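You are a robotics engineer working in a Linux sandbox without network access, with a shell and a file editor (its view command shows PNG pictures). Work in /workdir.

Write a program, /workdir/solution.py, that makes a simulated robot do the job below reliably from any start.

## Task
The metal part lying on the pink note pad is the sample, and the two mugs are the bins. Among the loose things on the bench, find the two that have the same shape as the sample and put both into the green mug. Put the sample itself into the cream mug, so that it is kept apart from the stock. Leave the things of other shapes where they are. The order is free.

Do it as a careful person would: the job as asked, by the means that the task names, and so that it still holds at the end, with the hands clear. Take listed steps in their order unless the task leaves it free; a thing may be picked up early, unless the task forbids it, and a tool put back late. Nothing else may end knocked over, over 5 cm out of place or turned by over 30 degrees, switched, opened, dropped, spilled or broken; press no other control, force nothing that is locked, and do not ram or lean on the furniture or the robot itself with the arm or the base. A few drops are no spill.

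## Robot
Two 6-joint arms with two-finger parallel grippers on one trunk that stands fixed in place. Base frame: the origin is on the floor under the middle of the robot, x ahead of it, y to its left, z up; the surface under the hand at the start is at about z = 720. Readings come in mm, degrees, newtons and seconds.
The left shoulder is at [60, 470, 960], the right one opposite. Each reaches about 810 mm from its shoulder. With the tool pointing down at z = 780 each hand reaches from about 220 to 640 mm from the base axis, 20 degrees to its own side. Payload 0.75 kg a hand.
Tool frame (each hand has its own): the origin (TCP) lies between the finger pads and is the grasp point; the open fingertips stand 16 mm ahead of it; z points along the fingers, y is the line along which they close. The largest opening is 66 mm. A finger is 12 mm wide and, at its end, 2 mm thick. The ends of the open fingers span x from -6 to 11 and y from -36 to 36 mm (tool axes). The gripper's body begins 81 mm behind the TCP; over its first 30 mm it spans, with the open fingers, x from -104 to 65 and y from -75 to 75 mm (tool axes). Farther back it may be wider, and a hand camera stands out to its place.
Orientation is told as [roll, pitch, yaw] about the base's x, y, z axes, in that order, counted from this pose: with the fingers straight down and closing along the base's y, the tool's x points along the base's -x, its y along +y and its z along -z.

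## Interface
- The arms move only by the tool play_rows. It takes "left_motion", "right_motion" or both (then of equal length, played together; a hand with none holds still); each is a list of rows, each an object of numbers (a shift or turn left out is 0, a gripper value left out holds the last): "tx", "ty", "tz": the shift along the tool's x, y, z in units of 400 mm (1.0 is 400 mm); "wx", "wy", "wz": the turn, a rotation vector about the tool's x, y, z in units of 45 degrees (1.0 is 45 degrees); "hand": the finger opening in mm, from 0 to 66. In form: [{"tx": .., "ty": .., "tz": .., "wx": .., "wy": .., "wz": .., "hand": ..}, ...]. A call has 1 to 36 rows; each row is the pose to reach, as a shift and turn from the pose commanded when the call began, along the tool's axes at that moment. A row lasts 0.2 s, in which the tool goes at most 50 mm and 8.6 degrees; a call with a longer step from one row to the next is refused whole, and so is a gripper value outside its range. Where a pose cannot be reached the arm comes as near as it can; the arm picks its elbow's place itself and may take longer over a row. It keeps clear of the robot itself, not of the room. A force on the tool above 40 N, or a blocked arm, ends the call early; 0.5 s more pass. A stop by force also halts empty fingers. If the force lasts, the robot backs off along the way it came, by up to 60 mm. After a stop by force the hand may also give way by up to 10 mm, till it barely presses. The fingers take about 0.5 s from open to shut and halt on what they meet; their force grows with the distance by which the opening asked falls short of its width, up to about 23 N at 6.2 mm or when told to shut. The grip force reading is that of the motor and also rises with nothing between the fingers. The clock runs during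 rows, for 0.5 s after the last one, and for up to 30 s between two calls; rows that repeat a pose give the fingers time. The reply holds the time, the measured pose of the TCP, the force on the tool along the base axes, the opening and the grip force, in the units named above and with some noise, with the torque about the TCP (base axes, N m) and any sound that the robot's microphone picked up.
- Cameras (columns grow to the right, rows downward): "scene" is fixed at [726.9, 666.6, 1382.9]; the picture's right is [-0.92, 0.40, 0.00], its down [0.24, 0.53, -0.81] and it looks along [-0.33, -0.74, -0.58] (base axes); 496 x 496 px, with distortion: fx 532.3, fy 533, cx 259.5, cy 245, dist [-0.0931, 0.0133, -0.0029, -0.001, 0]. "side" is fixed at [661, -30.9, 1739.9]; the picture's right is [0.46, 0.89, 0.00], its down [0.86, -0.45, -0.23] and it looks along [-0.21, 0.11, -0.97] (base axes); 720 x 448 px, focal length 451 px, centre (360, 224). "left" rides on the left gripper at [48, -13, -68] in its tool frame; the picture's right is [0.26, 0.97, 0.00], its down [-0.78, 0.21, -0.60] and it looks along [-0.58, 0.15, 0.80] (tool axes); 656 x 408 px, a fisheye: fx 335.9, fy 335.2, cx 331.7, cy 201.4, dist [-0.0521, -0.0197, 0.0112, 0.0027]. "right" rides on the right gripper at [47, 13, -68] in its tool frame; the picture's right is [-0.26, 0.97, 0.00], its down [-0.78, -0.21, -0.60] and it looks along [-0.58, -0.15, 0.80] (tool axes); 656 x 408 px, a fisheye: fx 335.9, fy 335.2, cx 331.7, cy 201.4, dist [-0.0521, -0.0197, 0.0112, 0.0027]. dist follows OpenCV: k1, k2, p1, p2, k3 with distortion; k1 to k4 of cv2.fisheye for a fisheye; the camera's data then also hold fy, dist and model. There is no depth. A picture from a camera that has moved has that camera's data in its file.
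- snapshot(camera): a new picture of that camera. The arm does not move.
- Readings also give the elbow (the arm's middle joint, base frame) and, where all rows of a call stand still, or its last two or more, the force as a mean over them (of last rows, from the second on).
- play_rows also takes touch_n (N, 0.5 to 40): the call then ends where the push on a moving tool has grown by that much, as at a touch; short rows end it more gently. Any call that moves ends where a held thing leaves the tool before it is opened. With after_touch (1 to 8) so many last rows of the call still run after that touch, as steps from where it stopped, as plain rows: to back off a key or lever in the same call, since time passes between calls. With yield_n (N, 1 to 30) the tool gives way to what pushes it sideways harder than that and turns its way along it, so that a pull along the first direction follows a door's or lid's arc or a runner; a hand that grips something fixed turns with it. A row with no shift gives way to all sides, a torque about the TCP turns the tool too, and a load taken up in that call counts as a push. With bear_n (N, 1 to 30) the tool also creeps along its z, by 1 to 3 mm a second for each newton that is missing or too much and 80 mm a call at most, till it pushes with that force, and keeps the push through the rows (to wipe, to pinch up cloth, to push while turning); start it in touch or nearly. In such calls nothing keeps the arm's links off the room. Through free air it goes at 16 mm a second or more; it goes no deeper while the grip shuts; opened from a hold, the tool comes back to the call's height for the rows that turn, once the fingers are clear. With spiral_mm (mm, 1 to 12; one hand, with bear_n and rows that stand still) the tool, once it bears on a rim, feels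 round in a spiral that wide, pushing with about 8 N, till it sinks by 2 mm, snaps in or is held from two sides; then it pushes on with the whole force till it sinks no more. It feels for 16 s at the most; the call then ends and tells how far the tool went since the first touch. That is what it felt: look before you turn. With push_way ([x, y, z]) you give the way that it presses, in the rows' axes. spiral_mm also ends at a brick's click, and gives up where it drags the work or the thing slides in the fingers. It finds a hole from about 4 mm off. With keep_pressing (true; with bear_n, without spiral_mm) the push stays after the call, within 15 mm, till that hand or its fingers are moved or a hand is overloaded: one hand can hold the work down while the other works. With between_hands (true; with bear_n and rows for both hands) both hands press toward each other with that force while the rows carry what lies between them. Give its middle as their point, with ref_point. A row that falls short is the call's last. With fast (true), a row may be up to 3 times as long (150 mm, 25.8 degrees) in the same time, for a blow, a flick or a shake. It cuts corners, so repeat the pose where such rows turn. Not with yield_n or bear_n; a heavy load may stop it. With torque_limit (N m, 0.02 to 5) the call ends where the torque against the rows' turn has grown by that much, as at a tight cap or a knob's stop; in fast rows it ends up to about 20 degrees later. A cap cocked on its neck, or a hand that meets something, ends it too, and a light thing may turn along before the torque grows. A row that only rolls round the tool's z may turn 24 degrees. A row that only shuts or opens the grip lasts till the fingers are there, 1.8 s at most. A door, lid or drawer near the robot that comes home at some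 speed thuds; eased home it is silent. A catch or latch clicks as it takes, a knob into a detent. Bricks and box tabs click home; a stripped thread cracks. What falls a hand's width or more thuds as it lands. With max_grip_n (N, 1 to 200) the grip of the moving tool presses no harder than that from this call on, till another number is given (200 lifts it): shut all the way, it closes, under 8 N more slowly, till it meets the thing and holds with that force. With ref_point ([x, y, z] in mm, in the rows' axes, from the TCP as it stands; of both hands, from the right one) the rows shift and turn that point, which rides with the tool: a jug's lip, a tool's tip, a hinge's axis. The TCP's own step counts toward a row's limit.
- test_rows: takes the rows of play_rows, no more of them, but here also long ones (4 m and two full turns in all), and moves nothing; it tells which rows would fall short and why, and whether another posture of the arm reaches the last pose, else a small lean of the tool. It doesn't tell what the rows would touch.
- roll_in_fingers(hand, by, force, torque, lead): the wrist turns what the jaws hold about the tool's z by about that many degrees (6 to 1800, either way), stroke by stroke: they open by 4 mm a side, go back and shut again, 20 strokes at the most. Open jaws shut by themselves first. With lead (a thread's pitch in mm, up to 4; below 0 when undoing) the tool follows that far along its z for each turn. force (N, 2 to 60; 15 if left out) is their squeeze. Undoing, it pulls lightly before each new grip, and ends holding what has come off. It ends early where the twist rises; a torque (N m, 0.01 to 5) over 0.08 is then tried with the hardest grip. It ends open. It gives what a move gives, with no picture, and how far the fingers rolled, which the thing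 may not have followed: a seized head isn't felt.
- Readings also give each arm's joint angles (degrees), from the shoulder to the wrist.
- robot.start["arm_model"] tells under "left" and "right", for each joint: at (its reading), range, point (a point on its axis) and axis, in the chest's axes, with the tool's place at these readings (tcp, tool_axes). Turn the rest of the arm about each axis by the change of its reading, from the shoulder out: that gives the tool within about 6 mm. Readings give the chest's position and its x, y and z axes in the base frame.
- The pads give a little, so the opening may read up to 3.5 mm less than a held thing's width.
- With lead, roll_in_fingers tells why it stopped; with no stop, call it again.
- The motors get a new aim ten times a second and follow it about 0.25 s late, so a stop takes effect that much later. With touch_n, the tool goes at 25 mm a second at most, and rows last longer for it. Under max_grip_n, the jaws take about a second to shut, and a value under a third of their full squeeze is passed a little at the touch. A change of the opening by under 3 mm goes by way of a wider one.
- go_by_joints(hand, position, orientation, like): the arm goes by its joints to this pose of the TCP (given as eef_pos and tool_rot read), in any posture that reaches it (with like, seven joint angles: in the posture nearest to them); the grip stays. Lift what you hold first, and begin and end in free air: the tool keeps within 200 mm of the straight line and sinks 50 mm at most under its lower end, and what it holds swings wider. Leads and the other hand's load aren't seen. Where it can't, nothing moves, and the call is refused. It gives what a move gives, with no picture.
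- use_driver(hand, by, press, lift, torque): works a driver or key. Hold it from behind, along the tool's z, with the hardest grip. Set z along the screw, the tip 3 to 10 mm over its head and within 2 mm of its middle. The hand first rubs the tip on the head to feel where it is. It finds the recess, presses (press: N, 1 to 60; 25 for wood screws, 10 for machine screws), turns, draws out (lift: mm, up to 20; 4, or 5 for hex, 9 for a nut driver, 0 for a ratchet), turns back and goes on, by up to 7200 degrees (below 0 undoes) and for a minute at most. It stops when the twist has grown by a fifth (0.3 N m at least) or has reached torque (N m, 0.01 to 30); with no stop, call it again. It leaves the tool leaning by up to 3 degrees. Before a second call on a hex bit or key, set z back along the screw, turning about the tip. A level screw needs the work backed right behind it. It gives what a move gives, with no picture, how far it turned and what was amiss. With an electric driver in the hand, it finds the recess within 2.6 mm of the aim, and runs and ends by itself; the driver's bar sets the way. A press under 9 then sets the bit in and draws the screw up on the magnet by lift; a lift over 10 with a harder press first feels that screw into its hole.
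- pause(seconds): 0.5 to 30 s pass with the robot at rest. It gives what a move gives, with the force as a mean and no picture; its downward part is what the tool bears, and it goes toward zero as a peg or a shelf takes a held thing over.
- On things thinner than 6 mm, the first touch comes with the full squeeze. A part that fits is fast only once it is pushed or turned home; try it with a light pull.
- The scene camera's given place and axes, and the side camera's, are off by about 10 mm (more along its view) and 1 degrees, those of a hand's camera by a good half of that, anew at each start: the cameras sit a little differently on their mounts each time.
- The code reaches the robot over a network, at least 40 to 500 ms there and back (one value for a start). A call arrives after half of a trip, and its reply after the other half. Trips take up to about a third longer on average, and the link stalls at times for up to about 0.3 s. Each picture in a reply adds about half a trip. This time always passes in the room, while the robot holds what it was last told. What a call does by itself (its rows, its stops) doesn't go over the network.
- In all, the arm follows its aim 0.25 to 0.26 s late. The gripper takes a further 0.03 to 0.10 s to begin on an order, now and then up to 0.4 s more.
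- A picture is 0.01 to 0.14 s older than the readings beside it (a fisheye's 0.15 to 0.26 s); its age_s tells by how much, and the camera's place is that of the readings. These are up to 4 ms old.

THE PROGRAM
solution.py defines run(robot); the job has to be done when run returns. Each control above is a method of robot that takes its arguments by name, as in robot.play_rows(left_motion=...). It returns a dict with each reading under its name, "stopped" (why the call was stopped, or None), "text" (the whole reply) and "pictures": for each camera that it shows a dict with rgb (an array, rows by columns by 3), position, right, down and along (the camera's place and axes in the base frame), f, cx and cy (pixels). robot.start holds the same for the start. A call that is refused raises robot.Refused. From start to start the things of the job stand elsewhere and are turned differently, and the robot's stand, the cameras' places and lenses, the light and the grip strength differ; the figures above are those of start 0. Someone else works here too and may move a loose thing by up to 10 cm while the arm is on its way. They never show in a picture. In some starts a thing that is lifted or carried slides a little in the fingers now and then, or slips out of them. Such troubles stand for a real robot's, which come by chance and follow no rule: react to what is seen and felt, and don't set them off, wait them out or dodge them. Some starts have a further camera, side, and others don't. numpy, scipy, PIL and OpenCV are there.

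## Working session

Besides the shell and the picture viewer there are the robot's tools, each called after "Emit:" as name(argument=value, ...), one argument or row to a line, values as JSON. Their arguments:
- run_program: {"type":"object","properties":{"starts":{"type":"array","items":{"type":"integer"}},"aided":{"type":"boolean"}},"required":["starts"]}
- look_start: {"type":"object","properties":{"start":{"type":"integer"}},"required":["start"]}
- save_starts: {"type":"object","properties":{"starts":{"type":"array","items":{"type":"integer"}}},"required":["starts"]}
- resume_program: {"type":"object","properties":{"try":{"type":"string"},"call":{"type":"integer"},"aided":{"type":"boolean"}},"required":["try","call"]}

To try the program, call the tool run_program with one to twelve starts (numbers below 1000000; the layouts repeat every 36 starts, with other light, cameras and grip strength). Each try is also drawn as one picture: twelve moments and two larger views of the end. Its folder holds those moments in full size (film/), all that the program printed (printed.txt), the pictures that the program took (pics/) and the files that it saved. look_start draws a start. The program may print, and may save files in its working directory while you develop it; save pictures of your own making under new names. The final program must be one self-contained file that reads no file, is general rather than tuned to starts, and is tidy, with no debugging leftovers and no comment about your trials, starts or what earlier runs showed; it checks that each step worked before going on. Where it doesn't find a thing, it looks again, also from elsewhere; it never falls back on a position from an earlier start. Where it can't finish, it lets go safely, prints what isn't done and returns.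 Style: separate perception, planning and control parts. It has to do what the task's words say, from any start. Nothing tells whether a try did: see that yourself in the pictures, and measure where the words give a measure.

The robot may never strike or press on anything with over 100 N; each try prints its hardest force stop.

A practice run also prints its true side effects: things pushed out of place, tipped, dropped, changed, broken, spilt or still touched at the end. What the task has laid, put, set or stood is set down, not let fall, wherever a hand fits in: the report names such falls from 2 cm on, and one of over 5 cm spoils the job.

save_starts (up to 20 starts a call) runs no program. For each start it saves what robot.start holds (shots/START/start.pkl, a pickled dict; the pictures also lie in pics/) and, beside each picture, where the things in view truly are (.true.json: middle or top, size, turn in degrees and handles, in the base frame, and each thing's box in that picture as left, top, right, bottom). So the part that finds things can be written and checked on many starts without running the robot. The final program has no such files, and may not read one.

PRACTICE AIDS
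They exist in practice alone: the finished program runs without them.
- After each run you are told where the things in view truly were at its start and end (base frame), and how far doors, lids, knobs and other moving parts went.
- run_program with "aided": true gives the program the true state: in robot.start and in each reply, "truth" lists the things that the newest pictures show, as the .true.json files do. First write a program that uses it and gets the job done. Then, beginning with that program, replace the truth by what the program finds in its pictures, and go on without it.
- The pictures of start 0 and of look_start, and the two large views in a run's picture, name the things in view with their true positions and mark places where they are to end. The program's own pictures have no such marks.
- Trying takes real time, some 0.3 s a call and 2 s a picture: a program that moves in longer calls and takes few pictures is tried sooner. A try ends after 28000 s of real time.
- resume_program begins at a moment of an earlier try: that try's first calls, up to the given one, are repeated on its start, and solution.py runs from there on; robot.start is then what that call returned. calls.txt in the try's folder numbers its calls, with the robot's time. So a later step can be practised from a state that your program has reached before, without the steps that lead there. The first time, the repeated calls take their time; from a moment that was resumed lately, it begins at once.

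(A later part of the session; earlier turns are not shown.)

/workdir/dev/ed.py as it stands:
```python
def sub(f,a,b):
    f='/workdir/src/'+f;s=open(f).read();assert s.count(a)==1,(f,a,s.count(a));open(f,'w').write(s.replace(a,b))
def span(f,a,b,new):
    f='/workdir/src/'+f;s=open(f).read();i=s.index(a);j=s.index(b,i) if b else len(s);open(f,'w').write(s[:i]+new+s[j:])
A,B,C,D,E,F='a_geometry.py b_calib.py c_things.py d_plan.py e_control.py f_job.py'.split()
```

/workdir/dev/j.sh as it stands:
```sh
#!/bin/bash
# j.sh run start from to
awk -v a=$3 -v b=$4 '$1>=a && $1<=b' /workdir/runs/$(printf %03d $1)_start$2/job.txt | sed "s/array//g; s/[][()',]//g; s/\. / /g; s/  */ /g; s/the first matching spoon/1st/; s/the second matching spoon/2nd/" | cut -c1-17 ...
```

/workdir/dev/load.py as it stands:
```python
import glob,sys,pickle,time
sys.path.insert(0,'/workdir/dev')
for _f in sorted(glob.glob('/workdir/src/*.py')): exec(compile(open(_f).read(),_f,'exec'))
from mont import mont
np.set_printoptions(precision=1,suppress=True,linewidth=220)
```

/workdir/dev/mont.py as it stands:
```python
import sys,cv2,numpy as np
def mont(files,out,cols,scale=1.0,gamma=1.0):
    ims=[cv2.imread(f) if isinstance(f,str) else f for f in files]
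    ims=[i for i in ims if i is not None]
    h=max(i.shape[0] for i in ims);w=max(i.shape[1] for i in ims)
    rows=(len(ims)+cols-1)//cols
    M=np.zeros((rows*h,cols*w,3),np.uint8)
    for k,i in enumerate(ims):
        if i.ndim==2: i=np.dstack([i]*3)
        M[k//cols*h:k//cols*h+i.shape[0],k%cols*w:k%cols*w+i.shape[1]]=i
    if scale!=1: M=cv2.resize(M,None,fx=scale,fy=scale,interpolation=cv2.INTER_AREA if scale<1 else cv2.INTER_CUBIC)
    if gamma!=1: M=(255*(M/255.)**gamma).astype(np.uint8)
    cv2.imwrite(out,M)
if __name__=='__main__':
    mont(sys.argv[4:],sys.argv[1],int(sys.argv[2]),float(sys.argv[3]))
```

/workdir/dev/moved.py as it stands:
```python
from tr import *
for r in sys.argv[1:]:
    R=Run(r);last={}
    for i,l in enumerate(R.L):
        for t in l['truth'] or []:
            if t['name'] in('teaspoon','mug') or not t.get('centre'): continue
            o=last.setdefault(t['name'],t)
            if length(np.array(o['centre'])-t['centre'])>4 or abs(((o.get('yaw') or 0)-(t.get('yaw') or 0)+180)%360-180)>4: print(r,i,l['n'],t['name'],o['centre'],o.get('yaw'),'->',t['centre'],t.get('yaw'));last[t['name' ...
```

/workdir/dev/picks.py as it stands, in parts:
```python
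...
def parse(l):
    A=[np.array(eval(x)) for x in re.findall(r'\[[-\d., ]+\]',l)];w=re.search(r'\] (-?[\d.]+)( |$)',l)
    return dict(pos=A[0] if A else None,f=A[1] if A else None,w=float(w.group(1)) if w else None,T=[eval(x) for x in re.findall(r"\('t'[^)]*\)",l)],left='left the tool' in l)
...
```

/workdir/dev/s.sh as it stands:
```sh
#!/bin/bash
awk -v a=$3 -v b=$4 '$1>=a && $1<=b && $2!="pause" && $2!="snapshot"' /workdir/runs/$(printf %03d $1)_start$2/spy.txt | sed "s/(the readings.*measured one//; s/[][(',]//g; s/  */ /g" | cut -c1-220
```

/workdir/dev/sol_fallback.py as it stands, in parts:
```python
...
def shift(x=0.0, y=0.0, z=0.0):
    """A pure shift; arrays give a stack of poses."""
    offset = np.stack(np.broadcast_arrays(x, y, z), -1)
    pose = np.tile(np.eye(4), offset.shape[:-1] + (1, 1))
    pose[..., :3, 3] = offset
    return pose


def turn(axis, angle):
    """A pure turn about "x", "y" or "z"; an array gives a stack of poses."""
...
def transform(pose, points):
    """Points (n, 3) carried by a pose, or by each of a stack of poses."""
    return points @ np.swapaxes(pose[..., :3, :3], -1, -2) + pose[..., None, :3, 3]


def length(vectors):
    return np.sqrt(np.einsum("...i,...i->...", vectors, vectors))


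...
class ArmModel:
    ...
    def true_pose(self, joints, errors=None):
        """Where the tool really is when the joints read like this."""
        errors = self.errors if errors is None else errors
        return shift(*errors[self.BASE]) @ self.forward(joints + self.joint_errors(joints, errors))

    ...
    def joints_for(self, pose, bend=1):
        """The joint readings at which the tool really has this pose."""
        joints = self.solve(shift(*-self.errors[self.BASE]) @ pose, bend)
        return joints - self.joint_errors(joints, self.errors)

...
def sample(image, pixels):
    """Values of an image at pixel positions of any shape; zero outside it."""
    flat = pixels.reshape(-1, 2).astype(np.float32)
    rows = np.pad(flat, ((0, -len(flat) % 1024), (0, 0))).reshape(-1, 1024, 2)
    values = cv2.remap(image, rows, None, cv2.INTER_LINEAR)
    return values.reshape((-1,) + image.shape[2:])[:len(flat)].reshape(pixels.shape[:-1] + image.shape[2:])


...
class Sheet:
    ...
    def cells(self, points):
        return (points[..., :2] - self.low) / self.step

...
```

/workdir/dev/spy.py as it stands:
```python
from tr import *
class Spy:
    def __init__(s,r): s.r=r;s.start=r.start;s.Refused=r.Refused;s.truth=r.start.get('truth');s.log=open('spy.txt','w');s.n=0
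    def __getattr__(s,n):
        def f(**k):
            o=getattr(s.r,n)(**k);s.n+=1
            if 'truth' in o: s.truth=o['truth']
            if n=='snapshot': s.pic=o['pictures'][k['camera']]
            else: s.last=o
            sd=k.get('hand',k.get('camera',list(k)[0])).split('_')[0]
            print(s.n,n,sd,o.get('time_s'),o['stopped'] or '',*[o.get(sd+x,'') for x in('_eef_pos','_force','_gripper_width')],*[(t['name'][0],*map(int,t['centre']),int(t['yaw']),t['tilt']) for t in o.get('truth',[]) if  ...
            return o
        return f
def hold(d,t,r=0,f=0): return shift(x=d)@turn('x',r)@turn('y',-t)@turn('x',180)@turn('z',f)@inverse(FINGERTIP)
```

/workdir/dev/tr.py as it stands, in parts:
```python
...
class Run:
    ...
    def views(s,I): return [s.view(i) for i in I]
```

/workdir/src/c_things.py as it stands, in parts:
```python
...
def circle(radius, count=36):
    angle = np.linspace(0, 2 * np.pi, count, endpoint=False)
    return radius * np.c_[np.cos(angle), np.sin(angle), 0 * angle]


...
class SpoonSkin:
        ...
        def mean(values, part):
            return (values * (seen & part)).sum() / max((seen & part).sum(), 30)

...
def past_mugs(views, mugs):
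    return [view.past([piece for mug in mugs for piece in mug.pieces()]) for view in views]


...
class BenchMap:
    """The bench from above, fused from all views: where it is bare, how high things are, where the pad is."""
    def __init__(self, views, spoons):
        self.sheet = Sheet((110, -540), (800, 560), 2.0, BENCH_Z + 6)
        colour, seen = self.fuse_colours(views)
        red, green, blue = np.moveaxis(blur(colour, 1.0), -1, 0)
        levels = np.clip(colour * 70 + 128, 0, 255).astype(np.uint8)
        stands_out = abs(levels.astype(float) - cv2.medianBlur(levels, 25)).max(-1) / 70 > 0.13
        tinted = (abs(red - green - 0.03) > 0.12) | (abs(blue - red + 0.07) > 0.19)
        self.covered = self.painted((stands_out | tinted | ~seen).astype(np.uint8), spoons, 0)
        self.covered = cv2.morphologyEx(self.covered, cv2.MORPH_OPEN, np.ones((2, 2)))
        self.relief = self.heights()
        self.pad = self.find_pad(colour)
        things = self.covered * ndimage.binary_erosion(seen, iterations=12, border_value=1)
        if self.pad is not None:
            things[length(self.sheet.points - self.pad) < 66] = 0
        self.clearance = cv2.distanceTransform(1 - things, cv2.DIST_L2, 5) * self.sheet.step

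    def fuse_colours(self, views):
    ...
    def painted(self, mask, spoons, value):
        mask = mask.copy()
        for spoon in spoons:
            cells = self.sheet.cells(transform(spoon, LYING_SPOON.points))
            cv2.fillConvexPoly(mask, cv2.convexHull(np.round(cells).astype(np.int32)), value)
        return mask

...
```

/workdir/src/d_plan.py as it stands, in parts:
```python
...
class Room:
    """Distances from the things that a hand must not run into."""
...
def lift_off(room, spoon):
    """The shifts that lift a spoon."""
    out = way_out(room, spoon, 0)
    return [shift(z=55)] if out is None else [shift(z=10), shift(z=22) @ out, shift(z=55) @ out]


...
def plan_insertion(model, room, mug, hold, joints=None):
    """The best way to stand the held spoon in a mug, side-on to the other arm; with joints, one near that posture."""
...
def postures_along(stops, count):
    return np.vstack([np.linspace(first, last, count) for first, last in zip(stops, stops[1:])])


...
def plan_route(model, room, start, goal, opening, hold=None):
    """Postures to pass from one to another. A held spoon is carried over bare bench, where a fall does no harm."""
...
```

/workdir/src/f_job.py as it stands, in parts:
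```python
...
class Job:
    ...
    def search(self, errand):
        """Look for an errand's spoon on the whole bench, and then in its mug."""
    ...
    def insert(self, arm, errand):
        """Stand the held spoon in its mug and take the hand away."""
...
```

Emit:
run_program(
  starts=[128,129,130,131,132,133,134,136],
  aided=true,
)

```text
start 128: the program ran to its end; ended at 332 s after 226 calls; force stops 0; side effects: none; picture: runs/024_start128/film.png
truly, at the start (base frame, mm): teaspoon middle [367.0, 190.0, 727.0], turned 157.0 degrees; mug middle [548.0, 81.0, 767.0], turned -127.0 degrees; teaspoon middle [268.0, -29.0, 727.0], turned 71.0 degrees; teaspoon middle [445.0, -220.0, 736.0], turned -90.0 degrees; mug middle [607.0, -137.0, 767.0], turned -122.0 degrees; usb stick middle [295.0, -170.0, 724.0], turned -90.0 degrees; sticky notes middle [445.0, -220.0, 725.0], turned -90.0 degrees; room key middle [365.0, 20.0, 721.0], turned -90.0 degrees; pencil middle [310.0, 100.0, 724.0], turned -5.0 degrees; marker pen middle [350.0, 290.0, 729.0], turned -10.0 degrees
truly, at the end (base frame, mm): teaspoon middle [572.0, 98.0, 786.0], turned 151.0 degrees; mug middle [548.0, 81.0, 767.0], turned -127.0 degrees; teaspoon middle [567.0, 78.0, 790.0], turned 118.0 degrees; teaspoon middle [627.0, -105.0, 790.0], turned -125.0 degrees; mug middle [607.0, -137.0, 767.0], turned -122.0 degrees; marker pen middle [350.0, 290.0, 729.0], turned -10.0 degrees
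truly, parts that move: left bench drawer slides from 0 (shut) to 360 (open) mm: 0 at the start, 0 to 0 on the way, 0 at the end; right bench drawer slides from 0 (shut) to 360 (open) mm: 0 at the start, 0 to 0 on the way, 0 at the end; right lamp switch turns from -7 (shut) to 7 (open) degrees: 7 at the start, 7 to 7 on the way, 7 at the end
161 the second matching spoon is no longer under the hand.

start 129: the program ran to its end; ended at 328 s after 231 calls; force stops 0; side effects: none; picture: runs/024_start129/film.png
truly, at the start (base frame, mm): teaspoon middle [232.0, 235.0, 727.0], turned 19.0 degrees; mug middle [466.0, 227.0, 767.0], turned 112.0 degrees; teaspoon middle [368.0, -6.0, 727.0], turned -86.0 degrees; teaspoon middle [395.0, -170.0, 736.0], turned -90.0 degrees; mug middle [473.0, -2.0, 767.0], turned 78.0 degrees; sticky notes middle [395.0, -170.0, 725.0], turned -90.0 degrees; usb stick middle [245.0, -120.0, 724.0], turned -90.0 degrees; room key middle [315.0, 70.0, 721.0], turned -90.0 degrees; pencil middle [260.0, 150.0, 724.0], turned -5.0 degrees; marker pen middle [300.0, 340.0, 729.0], turned -10.0 degrees
truly, at the end (base frame, mm): teaspoon middle [483.0, 193.0, 789.0], turned 148.0 degrees; mug middle [466.0, 227.0, 767.0], turned 112.0 degrees; teaspoon middle [497.0, 212.0, 792.0], turned -168.0 degrees; teaspoon middle [474.0, 0.0, 790.0], turned -108.0 degrees; mug middle [473.0, -2.0, 767.0], turned 78.0 degrees; marker pen middle [300.0, 340.0, 729.0], turned -10.0 degrees; right white pillow middle [630.0, -606.0, 794.0]
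truly, parts that move: right lamp switch turns from -7 (shut) to 7 (open) degrees: 7 at the start, 7 to 7 on the way, 7 at the end; left lamp switch turns from -7 (shut) to 7 (open) degrees: -7 at the start, -7 to -7 on the way, -7 at the end

start 130: the program ran to its end; ended at 498 s after 315 calls; force stops 0; side effects: none; picture: runs/024_start130/film.png
truly, at the start (base frame, mm): teaspoon middle [235.0, 167.0, 727.0], turned 8.0 degrees; mug middle [485.0, 137.0, 767.0], turned 30.0 degrees; teaspoon middle [255.0, -59.0, 727.0], turned -1.0 degrees; teaspoon middle [395.0, -220.0, 736.0], turned -90.0 degrees; mug middle [589.0, -107.0, 767.0], turned 35.0 degrees; sticky notes middle [395.0, -220.0, 725.0], turned -90.0 degrees; usb stick middle [245.0, -170.0, 724.0], turned -90.0 degrees; pencil middle [260.0, 100.0, 724.0], turned -5.0 degrees; room key middle [315.0, 20.0, 721.0], turned -90.0 degrees; marker pen middle [300.0, 290.0, 729.0], turned -10.0 degrees
truly, at the end (base frame, mm): teaspoon middle [486.0, 121.0, 789.0], turned 164.0 degrees; mug middle [485.0, 137.0, 767.0], turned 30.0 degrees; teaspoon middle [493.0, 127.0, 792.0], turned -176.0 degrees; teaspoon middle [582.0, -97.0, 791.0], turned -124.0 degrees; mug middle [589.0, -107.0, 767.0], turned 35.0 degrees; marker pen middle [300.0, 290.0, 729.0], turned -10.0 degrees; sticky notes middle [399.0, -219.0, 725.0], turned -91.0 degrees
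truly, parts that move: right lamp switch turns from -7 (shut) to 7 (open) degrees: 7 at the start, 7 to 7 on the way, 7 at the end; left lamp switch turns from -7 (shut) to 7 (open) degrees: -7 at the start, -7 to -7 on the way, -7 at the end
59 3 things look like the sample.

start 131: the program ran to its end; ended at 310 s after 228 calls; force stops 0; side effects: none; picture: runs/024_start131/film.png
truly, at the start (base frame, mm): teaspoon middle [292.0, 271.0, 727.0], turned 175.0 degrees; mug middle [453.0, 321.0, 767.0], turned -125.0 degrees; teaspoon middle [342.0, 55.0, 727.0], turned -4.0 degrees; teaspoon middle [395.0, -120.0, 736.0], turned -90.0 degrees; mug middle [483.0, 100.0, 767.0], turned 109.0 degrees; sticky notes middle [395.0, -120.0, 725.0], turned -90.0 degrees; usb stick middle [245.0, -70.0, 724.0], turned -90.0 degrees; room key middle [315.0, 120.0, 721.0], turned -90.0 degrees; pencil middle [260.0, 200.0, 724.0], turned -5.0 degrees; marker pen middle [300.0, 390.0, 729.0], turned -10.0 degrees; front left coiled white cable wide plug middle [606.0, 289.0, 735.0], turned 36.0 degrees; coiled ivory cable small plug middle [618.0, 204.0, 732.0], turned -163.0 degrees; front left coiled white cable small plug middle [630.0, 311.0, 734.0], turned 56.0 degrees; front left coiled white cable middle [626.0, 288.0, 727.0]; coiled ivory cable middle [637.0, 226.0, 727.0]; coiled ivory cable wide plug middle [658.0, 221.0, 735.0], turned -150.0 degrees
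truly, at the end (base frame, mm): teaspoon middle [476.0, 340.0, 786.0], turned 151.0 degrees; mug middle [453.0, 321.0, 767.0], turned -125.0 degrees; teaspoon middle [475.0, 321.0, 790.0], turned 132.0 degrees; teaspoon middle [492.0, 104.0, 791.0], turned -100.0 degrees; mug middle [483.0, 100.0, 767.0], turned 109.0 degrees; marker pen middle [300.0, 390.0, 729.0], turned -10.0 degrees; right white pillow middle [630.0, -556.0, 794.0]
truly, parts that move: right lamp switch turns from -7 (shut) to 7 (open) degrees: 7 at the start, 7 to 7 on the way, 7 at the end
75 the right fingers stand 0.0 mm apart, which is no spoon's handle.
76 While recovering: the right arm stopped: stopped in row 2 (right hand): the held thing left the tool

start 132: the program ran to its end; ended at 344 s after 199 calls; force stops 0; side effects: none; picture: runs/024_start132/film.png
truly, at the start (base frame, mm): teaspoon middle [285.0, 189.0, 727.0], turned 8.0 degrees; mug middle [512.0, 188.0, 767.0], turned 152.0 degrees; teaspoon middle [247.0, 2.0, 727.0], turned -76.0 degrees; teaspoon middle [445.0, -220.0, 736.0], turned -90.0 degrees; mug middle [603.0, -86.0, 767.0], turned 167.0 degrees; pencil middle [310.0, 100.0, 724.0], turned -5.0 degrees; usb stick middle [295.0, -170.0, 724.0], turned -90.0 degrees; room key middle [365.0, 20.0, 721.0], turned -90.0 degrees; marker pen middle [350.0, 290.0, 729.0], turned -10.0 degrees; sticky notes middle [445.0, -220.0, 725.0], turned -90.0 degrees
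truly, at the end (base frame, mm): teaspoon middle [530.0, 161.0, 789.0], turned 127.0 degrees; mug middle [512.0, 188.0, 767.0], turned 152.0 degrees; teaspoon middle [551.0, 177.0, 792.0], turned 180.0 degrees; teaspoon middle [629.0, -68.0, 792.0], turned -107.0 degrees; mug middle [603.0, -86.0, 767.0], turned 167.0 degrees; marker pen middle [350.0, 290.0, 729.0], turned -10.0 degrees; sticky notes middle [449.0, -220.0, 725.0], turned -92.0 degrees
truly, parts that move: left bench drawer slides from 0 (shut) to 360 (open) mm: 0 at the start, 0 to 0 on the way, 0 at the end; right bench drawer slides from 0 (shut) to 360 (open) mm: 0 at the start, 0 to 0 on the way, 0 at the end; right lamp switch turns from -7 (shut) to 7 (open) degrees: 7 at the start, 7 to 7 on the way, 7 at the end

start 133: the program ran to its end; ended at 415 s after 251 calls; force stops 0; side effects: pencil was pushed out of place; picture: runs/024_start133/film.png
truly, at the start (base frame, mm): teaspoon middle [328.0, 258.0, 727.0], turned 6.0 degrees; mug middle [499.0, 160.0, 767.0], turned 129.0 degrees; teaspoon middle [303.0, -17.0, 727.0], turned -157.0 degrees; teaspoon middle [395.0, -170.0, 736.0], turned -90.0 degrees; mug middle [551.0, -23.0, 767.0], turned -102.0 degrees; usb stick middle [245.0, -120.0, 724.0], turned -90.0 degrees; pencil middle [260.0, 150.0, 724.0], turned -5.0 degrees; sticky notes middle [395.0, -170.0, 725.0], turned -90.0 degrees; room key middle [315.0, 70.0, 721.0], turned -90.0 degrees; marker pen middle [300.0, 340.0, 729.0], turned -10.0 degrees
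truly, at the end (base frame, mm): teaspoon middle [494.0, 208.0, 790.0], turned 131.0 degrees; mug middle [474.0, 240.0, 767.0], turned 128.0 degrees; teaspoon middle [497.0, 231.0, 786.0], turned 157.0 degrees; teaspoon middle [561.0, 15.0, 790.0], turned -109.0 degrees; mug middle [551.0, -23.0, 767.0], turned -102.0 degrees; marker pen middle [300.0, 340.0, 729.0], turned -10.0 degrees; right white pillow middle [630.0, -606.0, 794.0]
truly, parts that move: right lamp switch turns from -7 (shut) to 7 (open) degrees: 7 at the start, 7 to 7 on the way, 7 at the end; left lamp switch turns from -7 (shut) to 7 (open) degrees: -7 at the start, -7 to -7 on the way, -7 at the end
139 the left arm stopped: stopped (left hand): the held thing left the tool

start 134: the program ran to its end; ended at 507 s after 334 calls; force stops 0; side effects: none; picture: runs/024_start134/film.png
truly, at the start (base frame, mm): teaspoon middle [315.0, 226.0, 727.0], turned -32.0 degrees; mug middle [544.0, 211.0, 767.0], turned -107.0 degrees; teaspoon middle [280.0, 42.0, 727.0], turned -165.0 degrees; teaspoon middle [445.0, -170.0, 736.0], turned -90.0 degrees; mug middle [584.0, -33.0, 767.0], turned 74.0 degrees; usb stick middle [295.0, -120.0, 724.0], turned -90.0 degrees; pencil middle [310.0, 150.0, 724.0], turned -5.0 degrees; marker pen middle [350.0, 340.0, 729.0], turned -10.0 degrees; sticky notes middle [445.0, -170.0, 725.0], turned -90.0 degrees; room key middle [365.0, 70.0, 721.0], turned -90.0 degrees
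truly, at the end (base frame, mm): teaspoon middle [570.0, 232.0, 791.0], turned -158.0 degrees; mug middle [544.0, 211.0, 767.0], turned -107.0 degrees; teaspoon middle [564.0, 235.0, 789.0], turned -148.0 degrees; teaspoon middle [583.0, -30.0, 790.0], turned -112.0 degrees; mug middle [584.0, -33.0, 767.0], turned 74.0 degrees; marker pen middle [350.0, 340.0, 729.0], turned -10.0 degrees
truly, parts that move: left bench drawer slides from 0 (shut) to 360 (open) mm: 0 at the start, 0 to 0 on the way, 0 at the end; right bench drawer slides from 0 (shut) to 360 (open) mm: 0 at the start, 0 to 0 on the way, 0 at the end
126 the first matching spoon is no longer under the hand.
163 the left arm stopped: stopped in row 6 (left hand): the held thing left the tool
184 the left fingers stand 0.0 mm apart, which is no spoon's handle.
185 While recovering: the left arm stopped: stopped in row 1 (left hand): the held thing left the tool
205 the left fingers stand 0.0 mm apart, which is no spoon's handle.
206 While recovering: the left arm stopped: stopped in row 2 (left hand): the held thing left the tool
229 the left fingers stand 1.9 mm apart, which is no spoon's handle.

start 136: the program ran to its end; ended at 299 s after 209 calls; force stops 0; side effects: none; picture: runs/024_start136/film.png
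truly, at the start (base frame, mm): teaspoon middle [424.0, 245.0, 727.0], turned -39.0 degrees; mug middle [489.0, 122.0, 767.0], turned -7.0 degrees; teaspoon middle [244.0, 38.0, 727.0], turned -107.0 degrees; teaspoon middle [395.0, -170.0, 736.0], turned -90.0 degrees; mug middle [430.0, 20.0, 767.0], turned 179.0 degrees; sticky notes middle [395.0, -170.0, 725.0], turned -90.0 degrees; usb stick middle [245.0, -120.0, 724.0], turned -90.0 degrees; room key middle [315.0, 70.0, 721.0], turned -90.0 degrees; pencil middle [260.0, 150.0, 724.0], turned -5.0 degrees; marker pen middle [300.0, 340.0, 729.0], turned -10.0 degrees
truly, at the end (base frame, mm): teaspoon middle [431.0, 165.0, 789.0], turned -171.0 degrees; mug middle [432.0, 157.0, 767.0], turned -4.0 degrees; teaspoon middle [436.0, 158.0, 791.0], turned 175.0 degrees; teaspoon middle [453.0, 42.0, 791.0], turned -108.0 degrees; mug middle [430.0, 20.0, 767.0], turned 179.0 degrees; marker pen middle [300.0, 340.0, 729.0], turned -10.0 degrees
truly, parts that move: right lamp switch turns from -7 (shut) to 7 (open) degrees: 7 at the start, 7 to 7 on the way, 7 at the end; left lamp switch turns from -7 (shut) to 7 (open) degrees: -7 at the start, -7 to -7 on the way, -7 at the end
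```

```bash
cd /workdir/dev; python moved.py 24_133; ./j.sh 24 133 105 150 | cut -c1-120; ./s.sh 24 133 112 145 | sed 's/stopped.*measured one/STOP/' | awk '{print $1,substr($2,1,2),substr($3,1,1),$4,$5,$6,$7,$11,$12,$13,$14,$15,$16,$17,$19,$20}' | grep " l "
```

```text
24_133 21 81 sticky notes [395.0, -170.0, 725.0] -90.0 -> [403.0, -168.0, 725.0] -91.0
24_133 34 145 pencil [260.0, 150.0, 724.0] -5.0 -> [258.0, 128.0, 724.0] -6.0
24_133 47 202 pencil [258.0, 128.0, 724.0] -6.0 -> [259.0, 132.0, 724.0] -7.0
105 find_mugs 24-26 green 504 148 815 141 cream 550 -1 815 258
105 standing_spoons 24-26 555 14 789 y-107 p-50 OVER68 73 32 -3 -2.
105 find_spoons 24-26 558 157 737 y99 p-5 OVER0.47
111 find_spoons 27-28 
117 find_spoons 29-30 
117 plan 1st 5.3 l d47 z0.0 t-5 r-0 
125 find_spoons 31-32 322 260 726 y6 p00.60
131 spoon_below 33-33 320 260 725 y7 p0 53 2 29 0 1.
135 land -0 -0.7 -1.7 718.3 0.2 0.0 2.2
139 PRINT Setback: the left arm stopped: stopped left hand: the held thing left the tool; the commanded pose is now the 
141 release 0.3 -2.1 -10.0
142 plan 1st 3.7 l d47 z0.0 t20 r-0 
148 mug_has_moved 34-35 green True 5 7 0 0.11
120 go l 195.1 334.5 303.2 870.6 66.0 t 328 258 727 6 0) 499 160
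123 go l 198.7 293.7 180.8 856.4 66.0 t 328 258 727 6 0) 499 160
126 pl l 203.3 294.5 180.0 856.1 34.0 t 328 258 727 6 0) 499 160
127 go l 205.1 298.8 202.7 821.8 34.0 t 328 258 727 6 0) 499 160
128 go l 206.9 301.8 223.8 798.7 34.0 t 328 258 727 6 0) 499 160
129 go l 208.7 307.6 250.0 785.6 34.0 t 328 258 727 6 0) 499 160
132 pl l 211.7 307.5 250.3 785.9 22.0 t 328 258 727 6 0) 499 160
133 pl l 213.5 303.5 249.3 747.5 22.0 t 328 258 727 6 0) 499 160
134 pl l 215.8 303.8 248.5 736.1 21.8 t 328 258 727 6 0) 499 160
135 pl l 216.8 303.9 248.4 736.1 21.8 t 328 258 727 6 0) 499 160
136 pl l 218.6 304.7 249.4 736.0 6.2 t 328 258 727 6 0) 499 160
137 pl l 220.6 303.2 250.4 792.1 6.2 t 328 259 783 6 0) 499 160
138 go l 222.9 375.3 158.9 893.3 0.0 t 270 130 728 44 13) 499 160
139 go l 223.9 STOP 376.3 158.6 -1.1 0.0 t 270 129 727 44 m 499
140 pl l 225.1 378.6 156.6 907.0 0.0 t 270 129 727 44 18) 499 160
141 pl l 227.1 379.1 156.6 908.6 22.0 t 270 129 727 44 18) 499 160
142 pl l 228.8 380.1 156.4 909.5 65.8 t 270 129 727 44 18) 499 160
143 go l 230.9 444.2 142.2 866.7 65.8 t 270 129 727 44 18) 481 216
```

```bash
cd /workdir/dev; ./j.sh 24 134 126 255 | grep -v "release\|recovering\|mug_has" | cut -c1-105; python picks.py 24 | sed -n '/start134/,/start136/p' | sed 's/  */ /g; s/[(),]//g' | cut -c1-130
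```

```text
126 spoon_below 31-31 None -1 -1 0 0 -2.
126 PRINT Setback: 1st is no longer under the hand.
129 plan 1st 7.4 l d47 z1.1 t-5 r6 
136 find_spoons 32-33 
143 find_spoons 34-35 386 258 729 y-25 p10.53
143 plan 1st 4.8 l d47 z1.1 t5 r6 
143 plan 1st 4.8 l d47 z1.1 t5 r6 
150 find_spoons 36-37 385 258 730 y-25 p-00.59
157 spoon_below 38-38 385 258 730 y-25 p-0 84 2 26 -7 3.
161 land 2.3 -0.7 -1.4 722.5 -0.4 -1.5 7.4
163 PRINT Setback: the left arm stopped: stopped in row 6 left hand: the held thing left the tool; the co
167 plan 1st 6.9 l d40 z0.0 t5 r-0 F
174 find_spoons 39-40 379 260 729 y-25 p00.63
174 plan 1st 7.0 l d40 z0.0 t5 r-0 F
178 spoon_below 41-41 379 260 729 y-25 p1 76 43 50 0 2.
182 land 0.6 0.7 -0.6 721.5 -5.8 4.7 8.5
184 PRINT Setback: the left fingers stand 0.0 mm apart which is no spoons handle.
189 plan 1st 7.9 l d47 z1.1 t5 r6 
195 find_spoons 42-43 373 276 728 y-12 p-10.58
195 plan 1st 5.2 l d40 z0.0 t0 r-0 
199 spoon_below 44-44 374 276 728 y-12 p-1 63 0 39 -14 0.
203 land 1 -0.9 0.1 721.0 -5.7 3.0 7.6
205 PRINT Setback: the left fingers stand 0.0 mm apart which is no spoons handle.
210 plan 1st 7.2 l d47 z0.0 t5 r-0 
217 find_spoons 45-46 352 289 729 y-26 p00.53
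217 plan 1st 10.6 l d47 z1.1 t5 r6 
223 spoon_below 47-47 352 289 729 y-26 p0 80 0 76 -0 3.
227 land 0.5 0.3 -1.1 722.5 -3.6 1.5 10.7
229 PRINT Setback: the left fingers stand 1.9 mm apart which is no spoons handle.
233 land 3 -0.6 0.8 723.4 -4.7 3.2 7.0
236 plan 1st 12.2 l d55 z1.1 t5 r6 
242 find_spoons 48-49 352 280 729 y-46 p00.59
242 plan 1st 10.0 l d55 z0.0 t5 r-0 
249 spoon_below 50-50 352 280 729 y-46 p0 82 19 44 5 6.
253 land 0.7 -0.4 -0.8 721.4 -0.7 0.9 6.9
024_start134
 73 r d47 t10 r-0 w0 22.1 z 736 tilt 1 9 17 moved [1 0 0 1] F 1.9 1.0 [6.1 6.4 6.4 6.4 6.4 6.4 6.4]
 161 l d47 z1.1 t5 r6 w0 22.1 z 727 tilt 18 10 18 moved [0 0 0 0] F 7.4 1.4 [6.1 0.0 0.0]
 182 l d40 t5 r-0 F w0 22.1 z 727 tilt 18 18 13 moved [2 0 1 2] F 8.5 1.6 [6.7 0.0 0.0 0.0]
 203 l d40 t0 r-0 w0 22.1 z 727 tilt 13 10 11 moved [ 1 0 1 -1] F 7.6 2.5 [6.4 0.0 0.0 0.0]
 227 l d47 z1.1 t5 r6 w0 21.8 z 727 tilt 13 14 81 moved [-1 -1 0 -1] F 10.7 0.4 [5.8 1.9 1.9 1.9 1.9 1.6]
 253 l d55 t5 r-0 w0 21.8 z 727 tilt 0 0 0 moved [ 0 -1 0 -1] F 6.9 2.5 [5.8 5.8 5.8 5.4 5.4 5.4 5.4]
 300 l d47 t10 r-0 w0 22.4 z 727 tilt 0 4 3 moved [ 1 -2 0 0] F 1.0 0.3 [6.1 6.1 6.1 6.1 6.1 6.1 6.1]
024_start136
```

```bash
cd /workdir/dev; python picks.py 14 15 16 17 19 21 22 23 24 > picks.txt; python - <<'E'
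import re
n=0
for l in open('/workdir/dev/picks.txt'):
    if 'start' in l: run=l.strip();continue
    n+=1;m=re.search(r'tilt \((\d+), (\d+), (\d+)\)',l)
    if not m: continue
    t=list(map(int,m.groups()));w=eval(l[l.rindex('['):])
    if t[0]>5 or t[1]>9 or min(w[:2])<4: print(run.replace('start',''),re.sub(' +',' ',l[:l.index('w0')].split('via')[0]),t,w[:4],'FAIL' if min(w[:2])<4 else '')
print(n)
E
./s.sh 24 131 71 75 | awk '{print $1,$5,$6,$7,"F",$10,"w",$11,"|",$31,$32,$33,$34,$35}'; ./j.sh 24 131 60 75 | cut -c1-100;  ./j.sh 24 133 148 251 | grep "plan\|land\|PRINT S" | cut -c1-100
```

```text
014_18  149 l d47 t5 r-0  [13, 14, 13] [6.1, 6.0, 6.0, 6.0] 
014_19  73 r d47 t10 r-0  [1, 2, 8] [6.3, 0.0] FAIL
014_19  93 r d47 t15 r-0 F  [6, 6, 6] [6.7, 0.0] FAIL
014_19  114 r d47 t20 r-0  [6, 6, 5] [6.7, 6.7, 6.7, 6.7] 
014_19  160 r d47 t5 r-0  [0, 1, 5] [5.9, 0.0] FAIL
014_19  180 r d47 t5 r-0 F  [5, 2, 0] [6.7, 0.0] FAIL
014_19  329 l d47 t10 r-0  [0, 0, 0] [6.3, 0.0] FAIL
014_24  73 r d47 t10 r-0  [1, 7, 13] [6.4, 0.0] FAIL
014_24  93 r d47 t15 r-0 F  [13, 7, 6] [6.4, 6.4, 6.2, 6.0] 
014_27  137 l d47 t10 r-0 F  [13, 8, 8] [6.5, 6.5, 6.5, 6.5] 
014_27  215 l d47 t5 r-0 F  [18, 15, 13] [6.2, 0.0] FAIL
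014_27  235 l d40 t-5 r-0 F  [18, 18, 18] [6.5, 6.5, 6.5, 6.5] 
014_3  180 r d47 t15 r-0 F  [0, 4, 13] [6.4, 0.0] FAIL
014_3  201 r d47 t-5 r-0  [13, 13, 13] [5.8, 5.8, 5.8, 5.8] 
014_7  137 l d47 t20 r-0  [13, 13, 13] [5.9, 5.9, 5.9, 5.9] 
015_11  98 r d47 t10 r-0  [1, 8, 8] [6.5, 0.0] FAIL
015_11  120 r d47 t15 r-0 F  [6, 6, 6] [7.1, 7.1, 7.1, 7.1] 
015_11  168 l d40 t-5 r-0  [0, 1, 1] [6.8, 0.0] FAIL
015_12  225 r d47 t10 r-0  [176, 176, 176] [6.0, 6.0, 6.0, 6.0] 
015_14  168 l d47 z1.1 t25 r-6 F  [18, 15, 15] [6.2, 6.2, 6.2, 0.0] 
015_14  200 r d47 t5 r-0  [13, 10, 10] [6.0, 6.0, 6.0, 6.0] 
015_14  228 l d47 t20 r-0  [13, 13, 13] [5.8, 5.8, 5.8, 5.8] 
015_17  99 r d47 t10 r-0  [1, 9, 15] [6.1, 0.0] FAIL
015_17  120 r d47 t15 r-0 F  [15, 15, 15] [6.5, 6.5, 6.5, 0.0] 
015_17  143 r d40 t0 r-0  [13, 5, 6] [6.3, 6.3, 6.3, 6.3] 
015_17  250 l d40 t-5 r-0  [18, 18, 18] [6.3, 6.3, 6.3, 6.1] 
015_20  155 r d40 t15 r-0 F  [176, 177, 177] [6.6, 6.6, 6.6, 6.2] 
016_20  201 l d47 t15 r-0 F  [13, 10, 10] [6.2, 6.2, 0.0, 0.0] 
016_20  231 l d47 t20 r-0  [0, 0, 0] [6.2, 0.0] FAIL
016_22  201 l d40 t15 r-0 F  [13, 7, 7] [7.0, 7.0, 7.0, 7.0] 
016_28  119 l d47 z1.1 t25 r-6  [13, 13, 13] [0.0, 7.8] FAIL
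017_28  167 l d47 t5 r-0 F  [13, 13, 13] [0.0, 0.0] FAIL
017_28  202 l d47 z1.1 t0 r6  [13, 82, 13] [1.6] FAIL
017_28  223 l d47 z1.1 t0 r-6  [13, 2, 3] [6.2, 6.2, 6.2, 6.2] 
017_30  73 r d47 z1.1 t10 r6  [1, 10, 9] [6.2, 6.2, 6.2, 6.2] 
017_31  156 l d47 t10 r-0 F  [13, 13, 18] [6.2, 0.0, 0.0] FAIL
017_31  178 l d40 t-5 r-0  [18, 18, 18] [6.4, 6.4, 6.4, 6.4] 
019_33  155 l d47 t-20 r-0 F  [13, 13, 13] [6.3, 6.3, 6.3, 6.3] 
019_33  181 l d47 t10 r-0  [13, 12, 13] [6.3, 6.3, 6.3, 6.3] 
021_111  204 r d47 t0 r-0 F  [18, 11, 11] [6.4, 6.4, 6.4, 6.4] 
021_111  236 l d47 t15 r-0  [18, 15, 15] [6.0, 6.0, 5.9, 5.9] 
021_112  73 r d47 t5 r-0  [1, 10, 9] [6.2, 6.2, 6.2, 6.2] 
022_118  146 l d55 t5 r-0  [18, 16, 16] [5.3, 5.3, 5.3, 5.3] 
022_121  74 r d47 t10 r-0  [1, 10, 9] [6.1, 6.1, 6.1, 6.1] 
022_125  121 l d47 t25 r-0  [0, 0, 13] [6.0, 0.0, 0.0, 0.0] FAIL
022_125  145 l d47 t15 r-0 F  [13, 9, 9] [6.4, 6.4, 6.3, 6.3] 
024_131  73 r d47 t15 r-0  [1, 6, 8] [6.3, 0.0, 0.0, 0.0] FAIL
024_131  94 r d47 t15 r-0 F  [6, 6, 6] [6.4, 6.4, 6.4, 6.4] 
024_133  173 l d47 t0 r-0 F  [18, 12, 12] [6.1, 6.1, 6.1, 6.1] 
024_134  161 l d47 z1.1 t5 r6  [18, 10, 18] [6.1, 0.0, 0.0] FAIL
024_134  182 l d40 t5 r-0 F  [18, 18, 13] [6.7, 0.0, 0.0, 0.0] FAIL
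024_134  203 l d40 t0 r-0  [13, 10, 11] [6.4, 0.0, 0.0, 0.0] FAIL
024_134  227 l d47 z1.1 t5 r6  [13, 14, 81] [5.8, 1.9, 1.9, 1.9] FAIL
236
71 395.0 -95.0 754.8 F 5.6 w 22.0 | 395 -120 736 -90 1)
72 396.1 -94.6 747.8 F 13.7 w 21.8 | 397 -117 736 -90 1)
73 396.2 -94.6 747.9 F 1.0 w 21.8 | 397 -117 736 -90 1)
74 396.4 -94.1 748.3 F 0.0 w 6.3 | 397 -117 736 -90 6)
75 395.6 -94.6 802.3 F -8.8 w 0.0 | 393 -129 732 -92 8)
 65 find_spoons 18-19 348 58 732 y178 p-5 OVER0.39 400 -120 734 y-90 p10.36
 69 spoon_below 20-20 400 -118 734 y-90 p2 56 6 30 1 6.
 73 land 1.3 1 3.6 730.7 -7.4 -7.5 1.0
 75 PRINT Setback: the right fingers stand 0.0 mm apart which is no spoons handle.
158 plan 1st 7.2 l d47 z0.0 t0 r-0 F
158 plan 1st 7.2 l d47 z0.0 t0 r-0 F
173 land 0.9 -1 -2.7 717.3 -2.4 1.6 5.6
202 plan 2nd 1.9 l d47 z0.0 t10 r-0 
217 land 0.2 -1.5 -2.1 717.9 3.4 -3.9 3.7
```

```bash
cd /workdir/dev; python - <<'E'
from tr import *
for d in sorted(glob.glob('/workdir/runs/0[12]*/data.pkl')):
    r=d.split('/')[3]
    if r<'014' or r=='020_start35': continue
    R=Run(r);first={};last={}
    for l in R.L:
        for t in l['truth'] or []:
            if t['name'] in('teaspoon','mug') or not t.get('centre'): continue
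            first.setdefault(t['name'],t);last[t['name']]=(t,l['n'])
    for k,(t,n) in last.items():
        o=first[k];dd=length(np.array(o['centre'])-t['centre']);dy=((t.get('yaw') or 0)-(o.get('yaw') or 0)+180)%360-180
        if dd>(12 if k=='sticky notes' else 4) or abs(dy)>6: print(r,k,'moved %.0f yaw %.0f tilt'%(dd,dy),o.get('tilt'),t.get('tilt'),'last seen',n,'of',R.L[-1]['n'])
E
grep -l "pencil was" ../runs/*/printed.txt; python - <<'E'
import glob,re,numpy as np,sys
sys.argv=['x'];sys.path.insert(0,'/workdir/dev')
from picks import parse
for d in sorted(glob.glob('/workdir/runs/0[12]*/spy.txt')):
    if d[14:17]<'014': continue
    last={}
    for l in open(d):
        w=l.split();p=parse(l.strip())
        if p['w'] is None or w[2] not in('left','right'): continue
        o=last.get(w[2]);p['held']=(o['held']+1 if o and 4<o['w']<8 else 0);p['way']=(o['way']+np.linalg.norm(p['pos']-o['pos']) if p['held'] else 0)
        if o and 4<o['w']<8 and p['w']<1 and p['held']>1 and p['T']:
            new=[t for t in p['T'] if t not in o['T']];print(d[14:].split('/')[0].replace('start',''),w[0],w[1][:2],'call',p['held'],'way %d-%d'%(o['way'],p['way']),o['pos'].astype(int),p['pos'].astype(int),[t[1:4] for t in new])
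        last[w[2]]=p
E
```

```text
014_start19 sticky notes moved 21 yaw -1 tilt 0 0 last seen 340 of 384
014_start24 sticky notes moved 16 yaw -3 tilt 0 0 last seen 174 of 213
014_start27 pencil moved 7 yaw -3 tilt 0 162 last seen 265 of 265
015_start11 sticky notes moved 17 yaw -2 tilt 0 0 last seen 251 of 267
024_start131 sticky notes moved 16 yaw -3 tilt 0 0 last seen 137 of 226
024_start133 pencil moved 18 yaw -2 tilt 0 36 last seen 242 of 249
014_19 280 pl call 2 way 21-49 [219 242 757] [247 243 757] [(249, 241, 728)]
014_27 186 go call 2 way 53-211 [294 272 791] [372 180 893] [(279, 129, 727)]
015_14 172 go call 3 way 139-330 [436 -68 852] [546  48 955] [(423, -71, 727)]
015_17 124 go call 3 way 122-234 [ 471 -203  800] [ 494 -125  879] [(453, -112, 727)]
015_17 220 go call 4 way 58-225 [275 189 790] [398 186 903] [(312, 197, 727)]
016_20 204 go call 2 way 53-234 [342 179 791] [475 161 913] [(532, 164, 727)]
021_110 122 go call 3 way 114-287 [301 207 850] [438 256 945] [(452, 240, 789)]
021_111 174 go call 2 way 54-97 [342 -95 789] [364 -58 790] [(352, -67, 727)]
024_133 138 go call 2 way 56-210 [303 250 792] [375 158 893] [(270, 130, 728)]
```

```bash
cd /workdir/dev; cat > t_carry.py <<'E'
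from tr import *
import load,re
from spy import hold as mk
def cases(r):
    R=Run(r);S=[c for c in R.calls if c[0]=='find_spoons' and len(c[1])>10 and c[1][0]<20][-1];V=R.views(S[1]);mugs={m.colour:m for m in S[2][0]};B=BenchMap(past_mugs(V,mugs.values()),S[3]);out=[]
    pen=[t for l in R.L for t in l['truth'] or [] if t['name']=='pencil'][0];P=transform(shift(*pen['centre'])@turn('z',pen['yaw']),np.linspace([-88,0,0],[88,0,0],30))
    for k,c in enumerate(R.calls):
        if c[0]=='standing_spoons': mugs[c[2][0].colour].spoons=c[3][:1]
        if c[0]=='spoon_below' and c[3] is not None:
            l=R.L[c[1][0]];M=R.M[l['side']];tool=shift(z=-20)@M.true_pose(l['joints'])@shift(z=28);h=inverse(c[3])@tool
            out.append((r,l['n'],M,B,copy.deepcopy(mugs),'green' if mugs['cream'].spoons else 'cream',tool,h,P,c[3]))
    return out
def ev(case):
    r,n,M,B,mugs,col,tool,h,P,sp=case;room=Room(B,mugs.values());j=M.joints_for(lift_off(room,sp)[-1]@tool)
    I=load.plan_insertion(M,room,mugs[col],h,j)
    if not np.isfinite(I.cost): return None
    t=time.time();route=load.plan_route(M,room,j,M.joints_for(OVER_MUG@I.tool,I.bend),6,h);t=time.time()-t
    if route is None: return None
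    S=transform(M.true_pose(postures_along([j]+route,14))@inverse(h),SPOON_SPHERES[::2,:3]);d=length((S[:,:,None]-P)[...,:2]).min((1,2));return S,d,len(route),t
if __name__=='__main__':
    import os
    if not os.path.exists('carry.pkl'):
        C=sum([cases(d[14:]) for d in sorted(glob.glob('/workdir/runs/02[124]_*'))+['/workdir/runs/014_start27']],[])
        for c in C: c[3].sheet.points=None
        pickle.dump(C,open('carry.pkl','wb'))
    C=pickle.load(open('carry.pkl','rb'));E=[(c,e) for c in C for e in [ev(c)] if e];E.sort(key=lambda x:x[1][1].min()-min(x[1][1][0],60))
    print(len(C),len(E),'stops',np.mean([e[2] for c,e in E]),'t',max(e[3] for c,e in E));print([(c[0][9:],c[1],int(e[1][0]),int(e[1].min())) for c,e in E[:14]]);ims=[]
    for c,e in E[:4]:
        B=c[3];im=cv2.cvtColor(np.clip(B.clearance*4,0,255).astype(np.uint8),8)
        for s in e[0]: u=B.sheet.cells(s).astype(int);cv2.line(im,u[0].tolist(),u[-1].tolist(),(0,0,255));cv2.circle(im,u[-1].tolist(),2,(255,0,0))
        for u in B.sheet.cells(c[8]).astype(int): cv2.circle(im,u.tolist(),1,(0,255,0))
        ims.append(im[200:500,:300])
    cv2.imwrite('m1.png',np.hstack(ims))
E
python t_carry.py
```

```text
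103 94 stops 2.0851063829787235 t 0.45580124855041504
[('113', 118, 123, 2), ('119', 117, 83, 2), ('133', 131, 101, 3), ('27', 179, 57, 1), ('111', 120, 64, 4), ('112', 183, 55, 1), ('132', 161, 70, 8), ('117', 194, 131, 10), ('114', 189, 111, 13), ('134', 296, 86, 14), ('129', 193, 45, 3), ('132', 118, 43, 3), ('134', 157, 99, 23), ('134', 199, 126, 26)]
```

View /workdir/dev/m1.png

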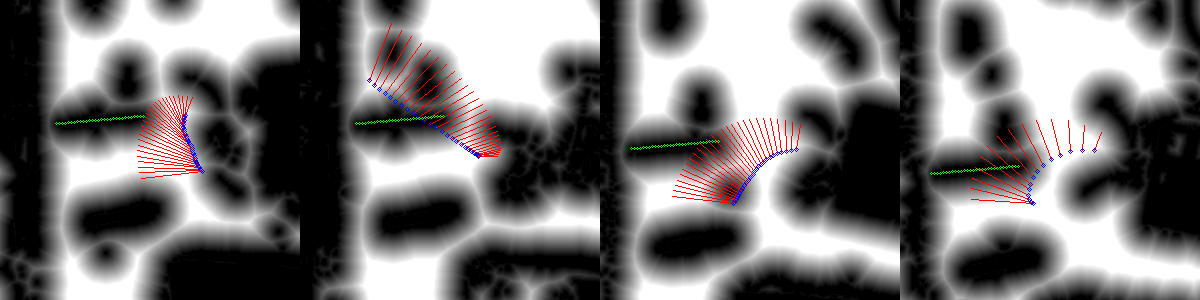

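```bash
cd /workdir/dev; cp -r ../src /tmp/src_before_carry; python - <<'E'
from ed import *
sub(C,'''        self.clearance = cv2.distanceTransform(1 - things, cv2.DIST_L2, 5) * self.sheet.step
''','''        self.clearance = self.distance_from(things)
        self.light_clearance = self.distance_from(self.light_things(things, spoons))

    def distance_from(self, mask):
        return cv2.distanceTransform((mask == 0).astype(np.uint8), cv2.DIST_L2, 5) * self.sheet.step

    def light_things(self, things, spoons):
        """The slim things that lie on their own, which a small knock would roll or turn."""
        things = things * (self.distance_from(self.painted(0 * things, spoons, 1)) > 16)
        _, labels, stats, _ = cv2.connectedComponentsWithStats(cv2.morphologyEx(things, cv2.MORPH_CLOSE, np.ones((5, 5))))
        bulk = self.distance_from(self.distance_from(labels == 0) > 20) < 50
        _, labels, stats, _ = cv2.connectedComponentsWithStats(((labels > 0) & ~bulk).astype(np.uint8))
        return (labels > 0) & (stats[labels, cv2.CC_STAT_AREA] * self.sheet.step ** 2 > 300)
''')
E
rm carry.pkl; python t_carry.py | head -1; python - <<'E'
from tr import *
C=pickle.load(open('carry.pkl','rb'));D={c[0]:c for c in C};ims=[]
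for c in D.values():
    B=c[3];im=np.full(B.clearance.shape+(3,),255,np.uint8);im[B.clearance==0]=150;im[B.light_clearance==0]=(0,0,255);ims.append(cv2.resize(im[90:490,:310],None,fx=.5,fy=.5,interpolation=3))
print([int(np.mean(sample(c[3].light_clearance,c[3].sheet.cells(c[8]))<10)*100) for c in D.values()])
ims+=[ims[0]*0]*(-len(ims)%9);cv2.imwrite('m1.png',np.vstack([np.hstack(ims[i:i+9]) for i in range(0,len(ims),9)]))
E
```

```text
103 94 stops 2.0851063829787235 t 0.6013007164001465
[100, 100, 100, 100, 100, 100, 100, 100, 100, 100, 100, 96, 100, 96, 100, 96, 100, 90, 100, 100, 100, 100, 100, 96, 100, 96, 100]
```

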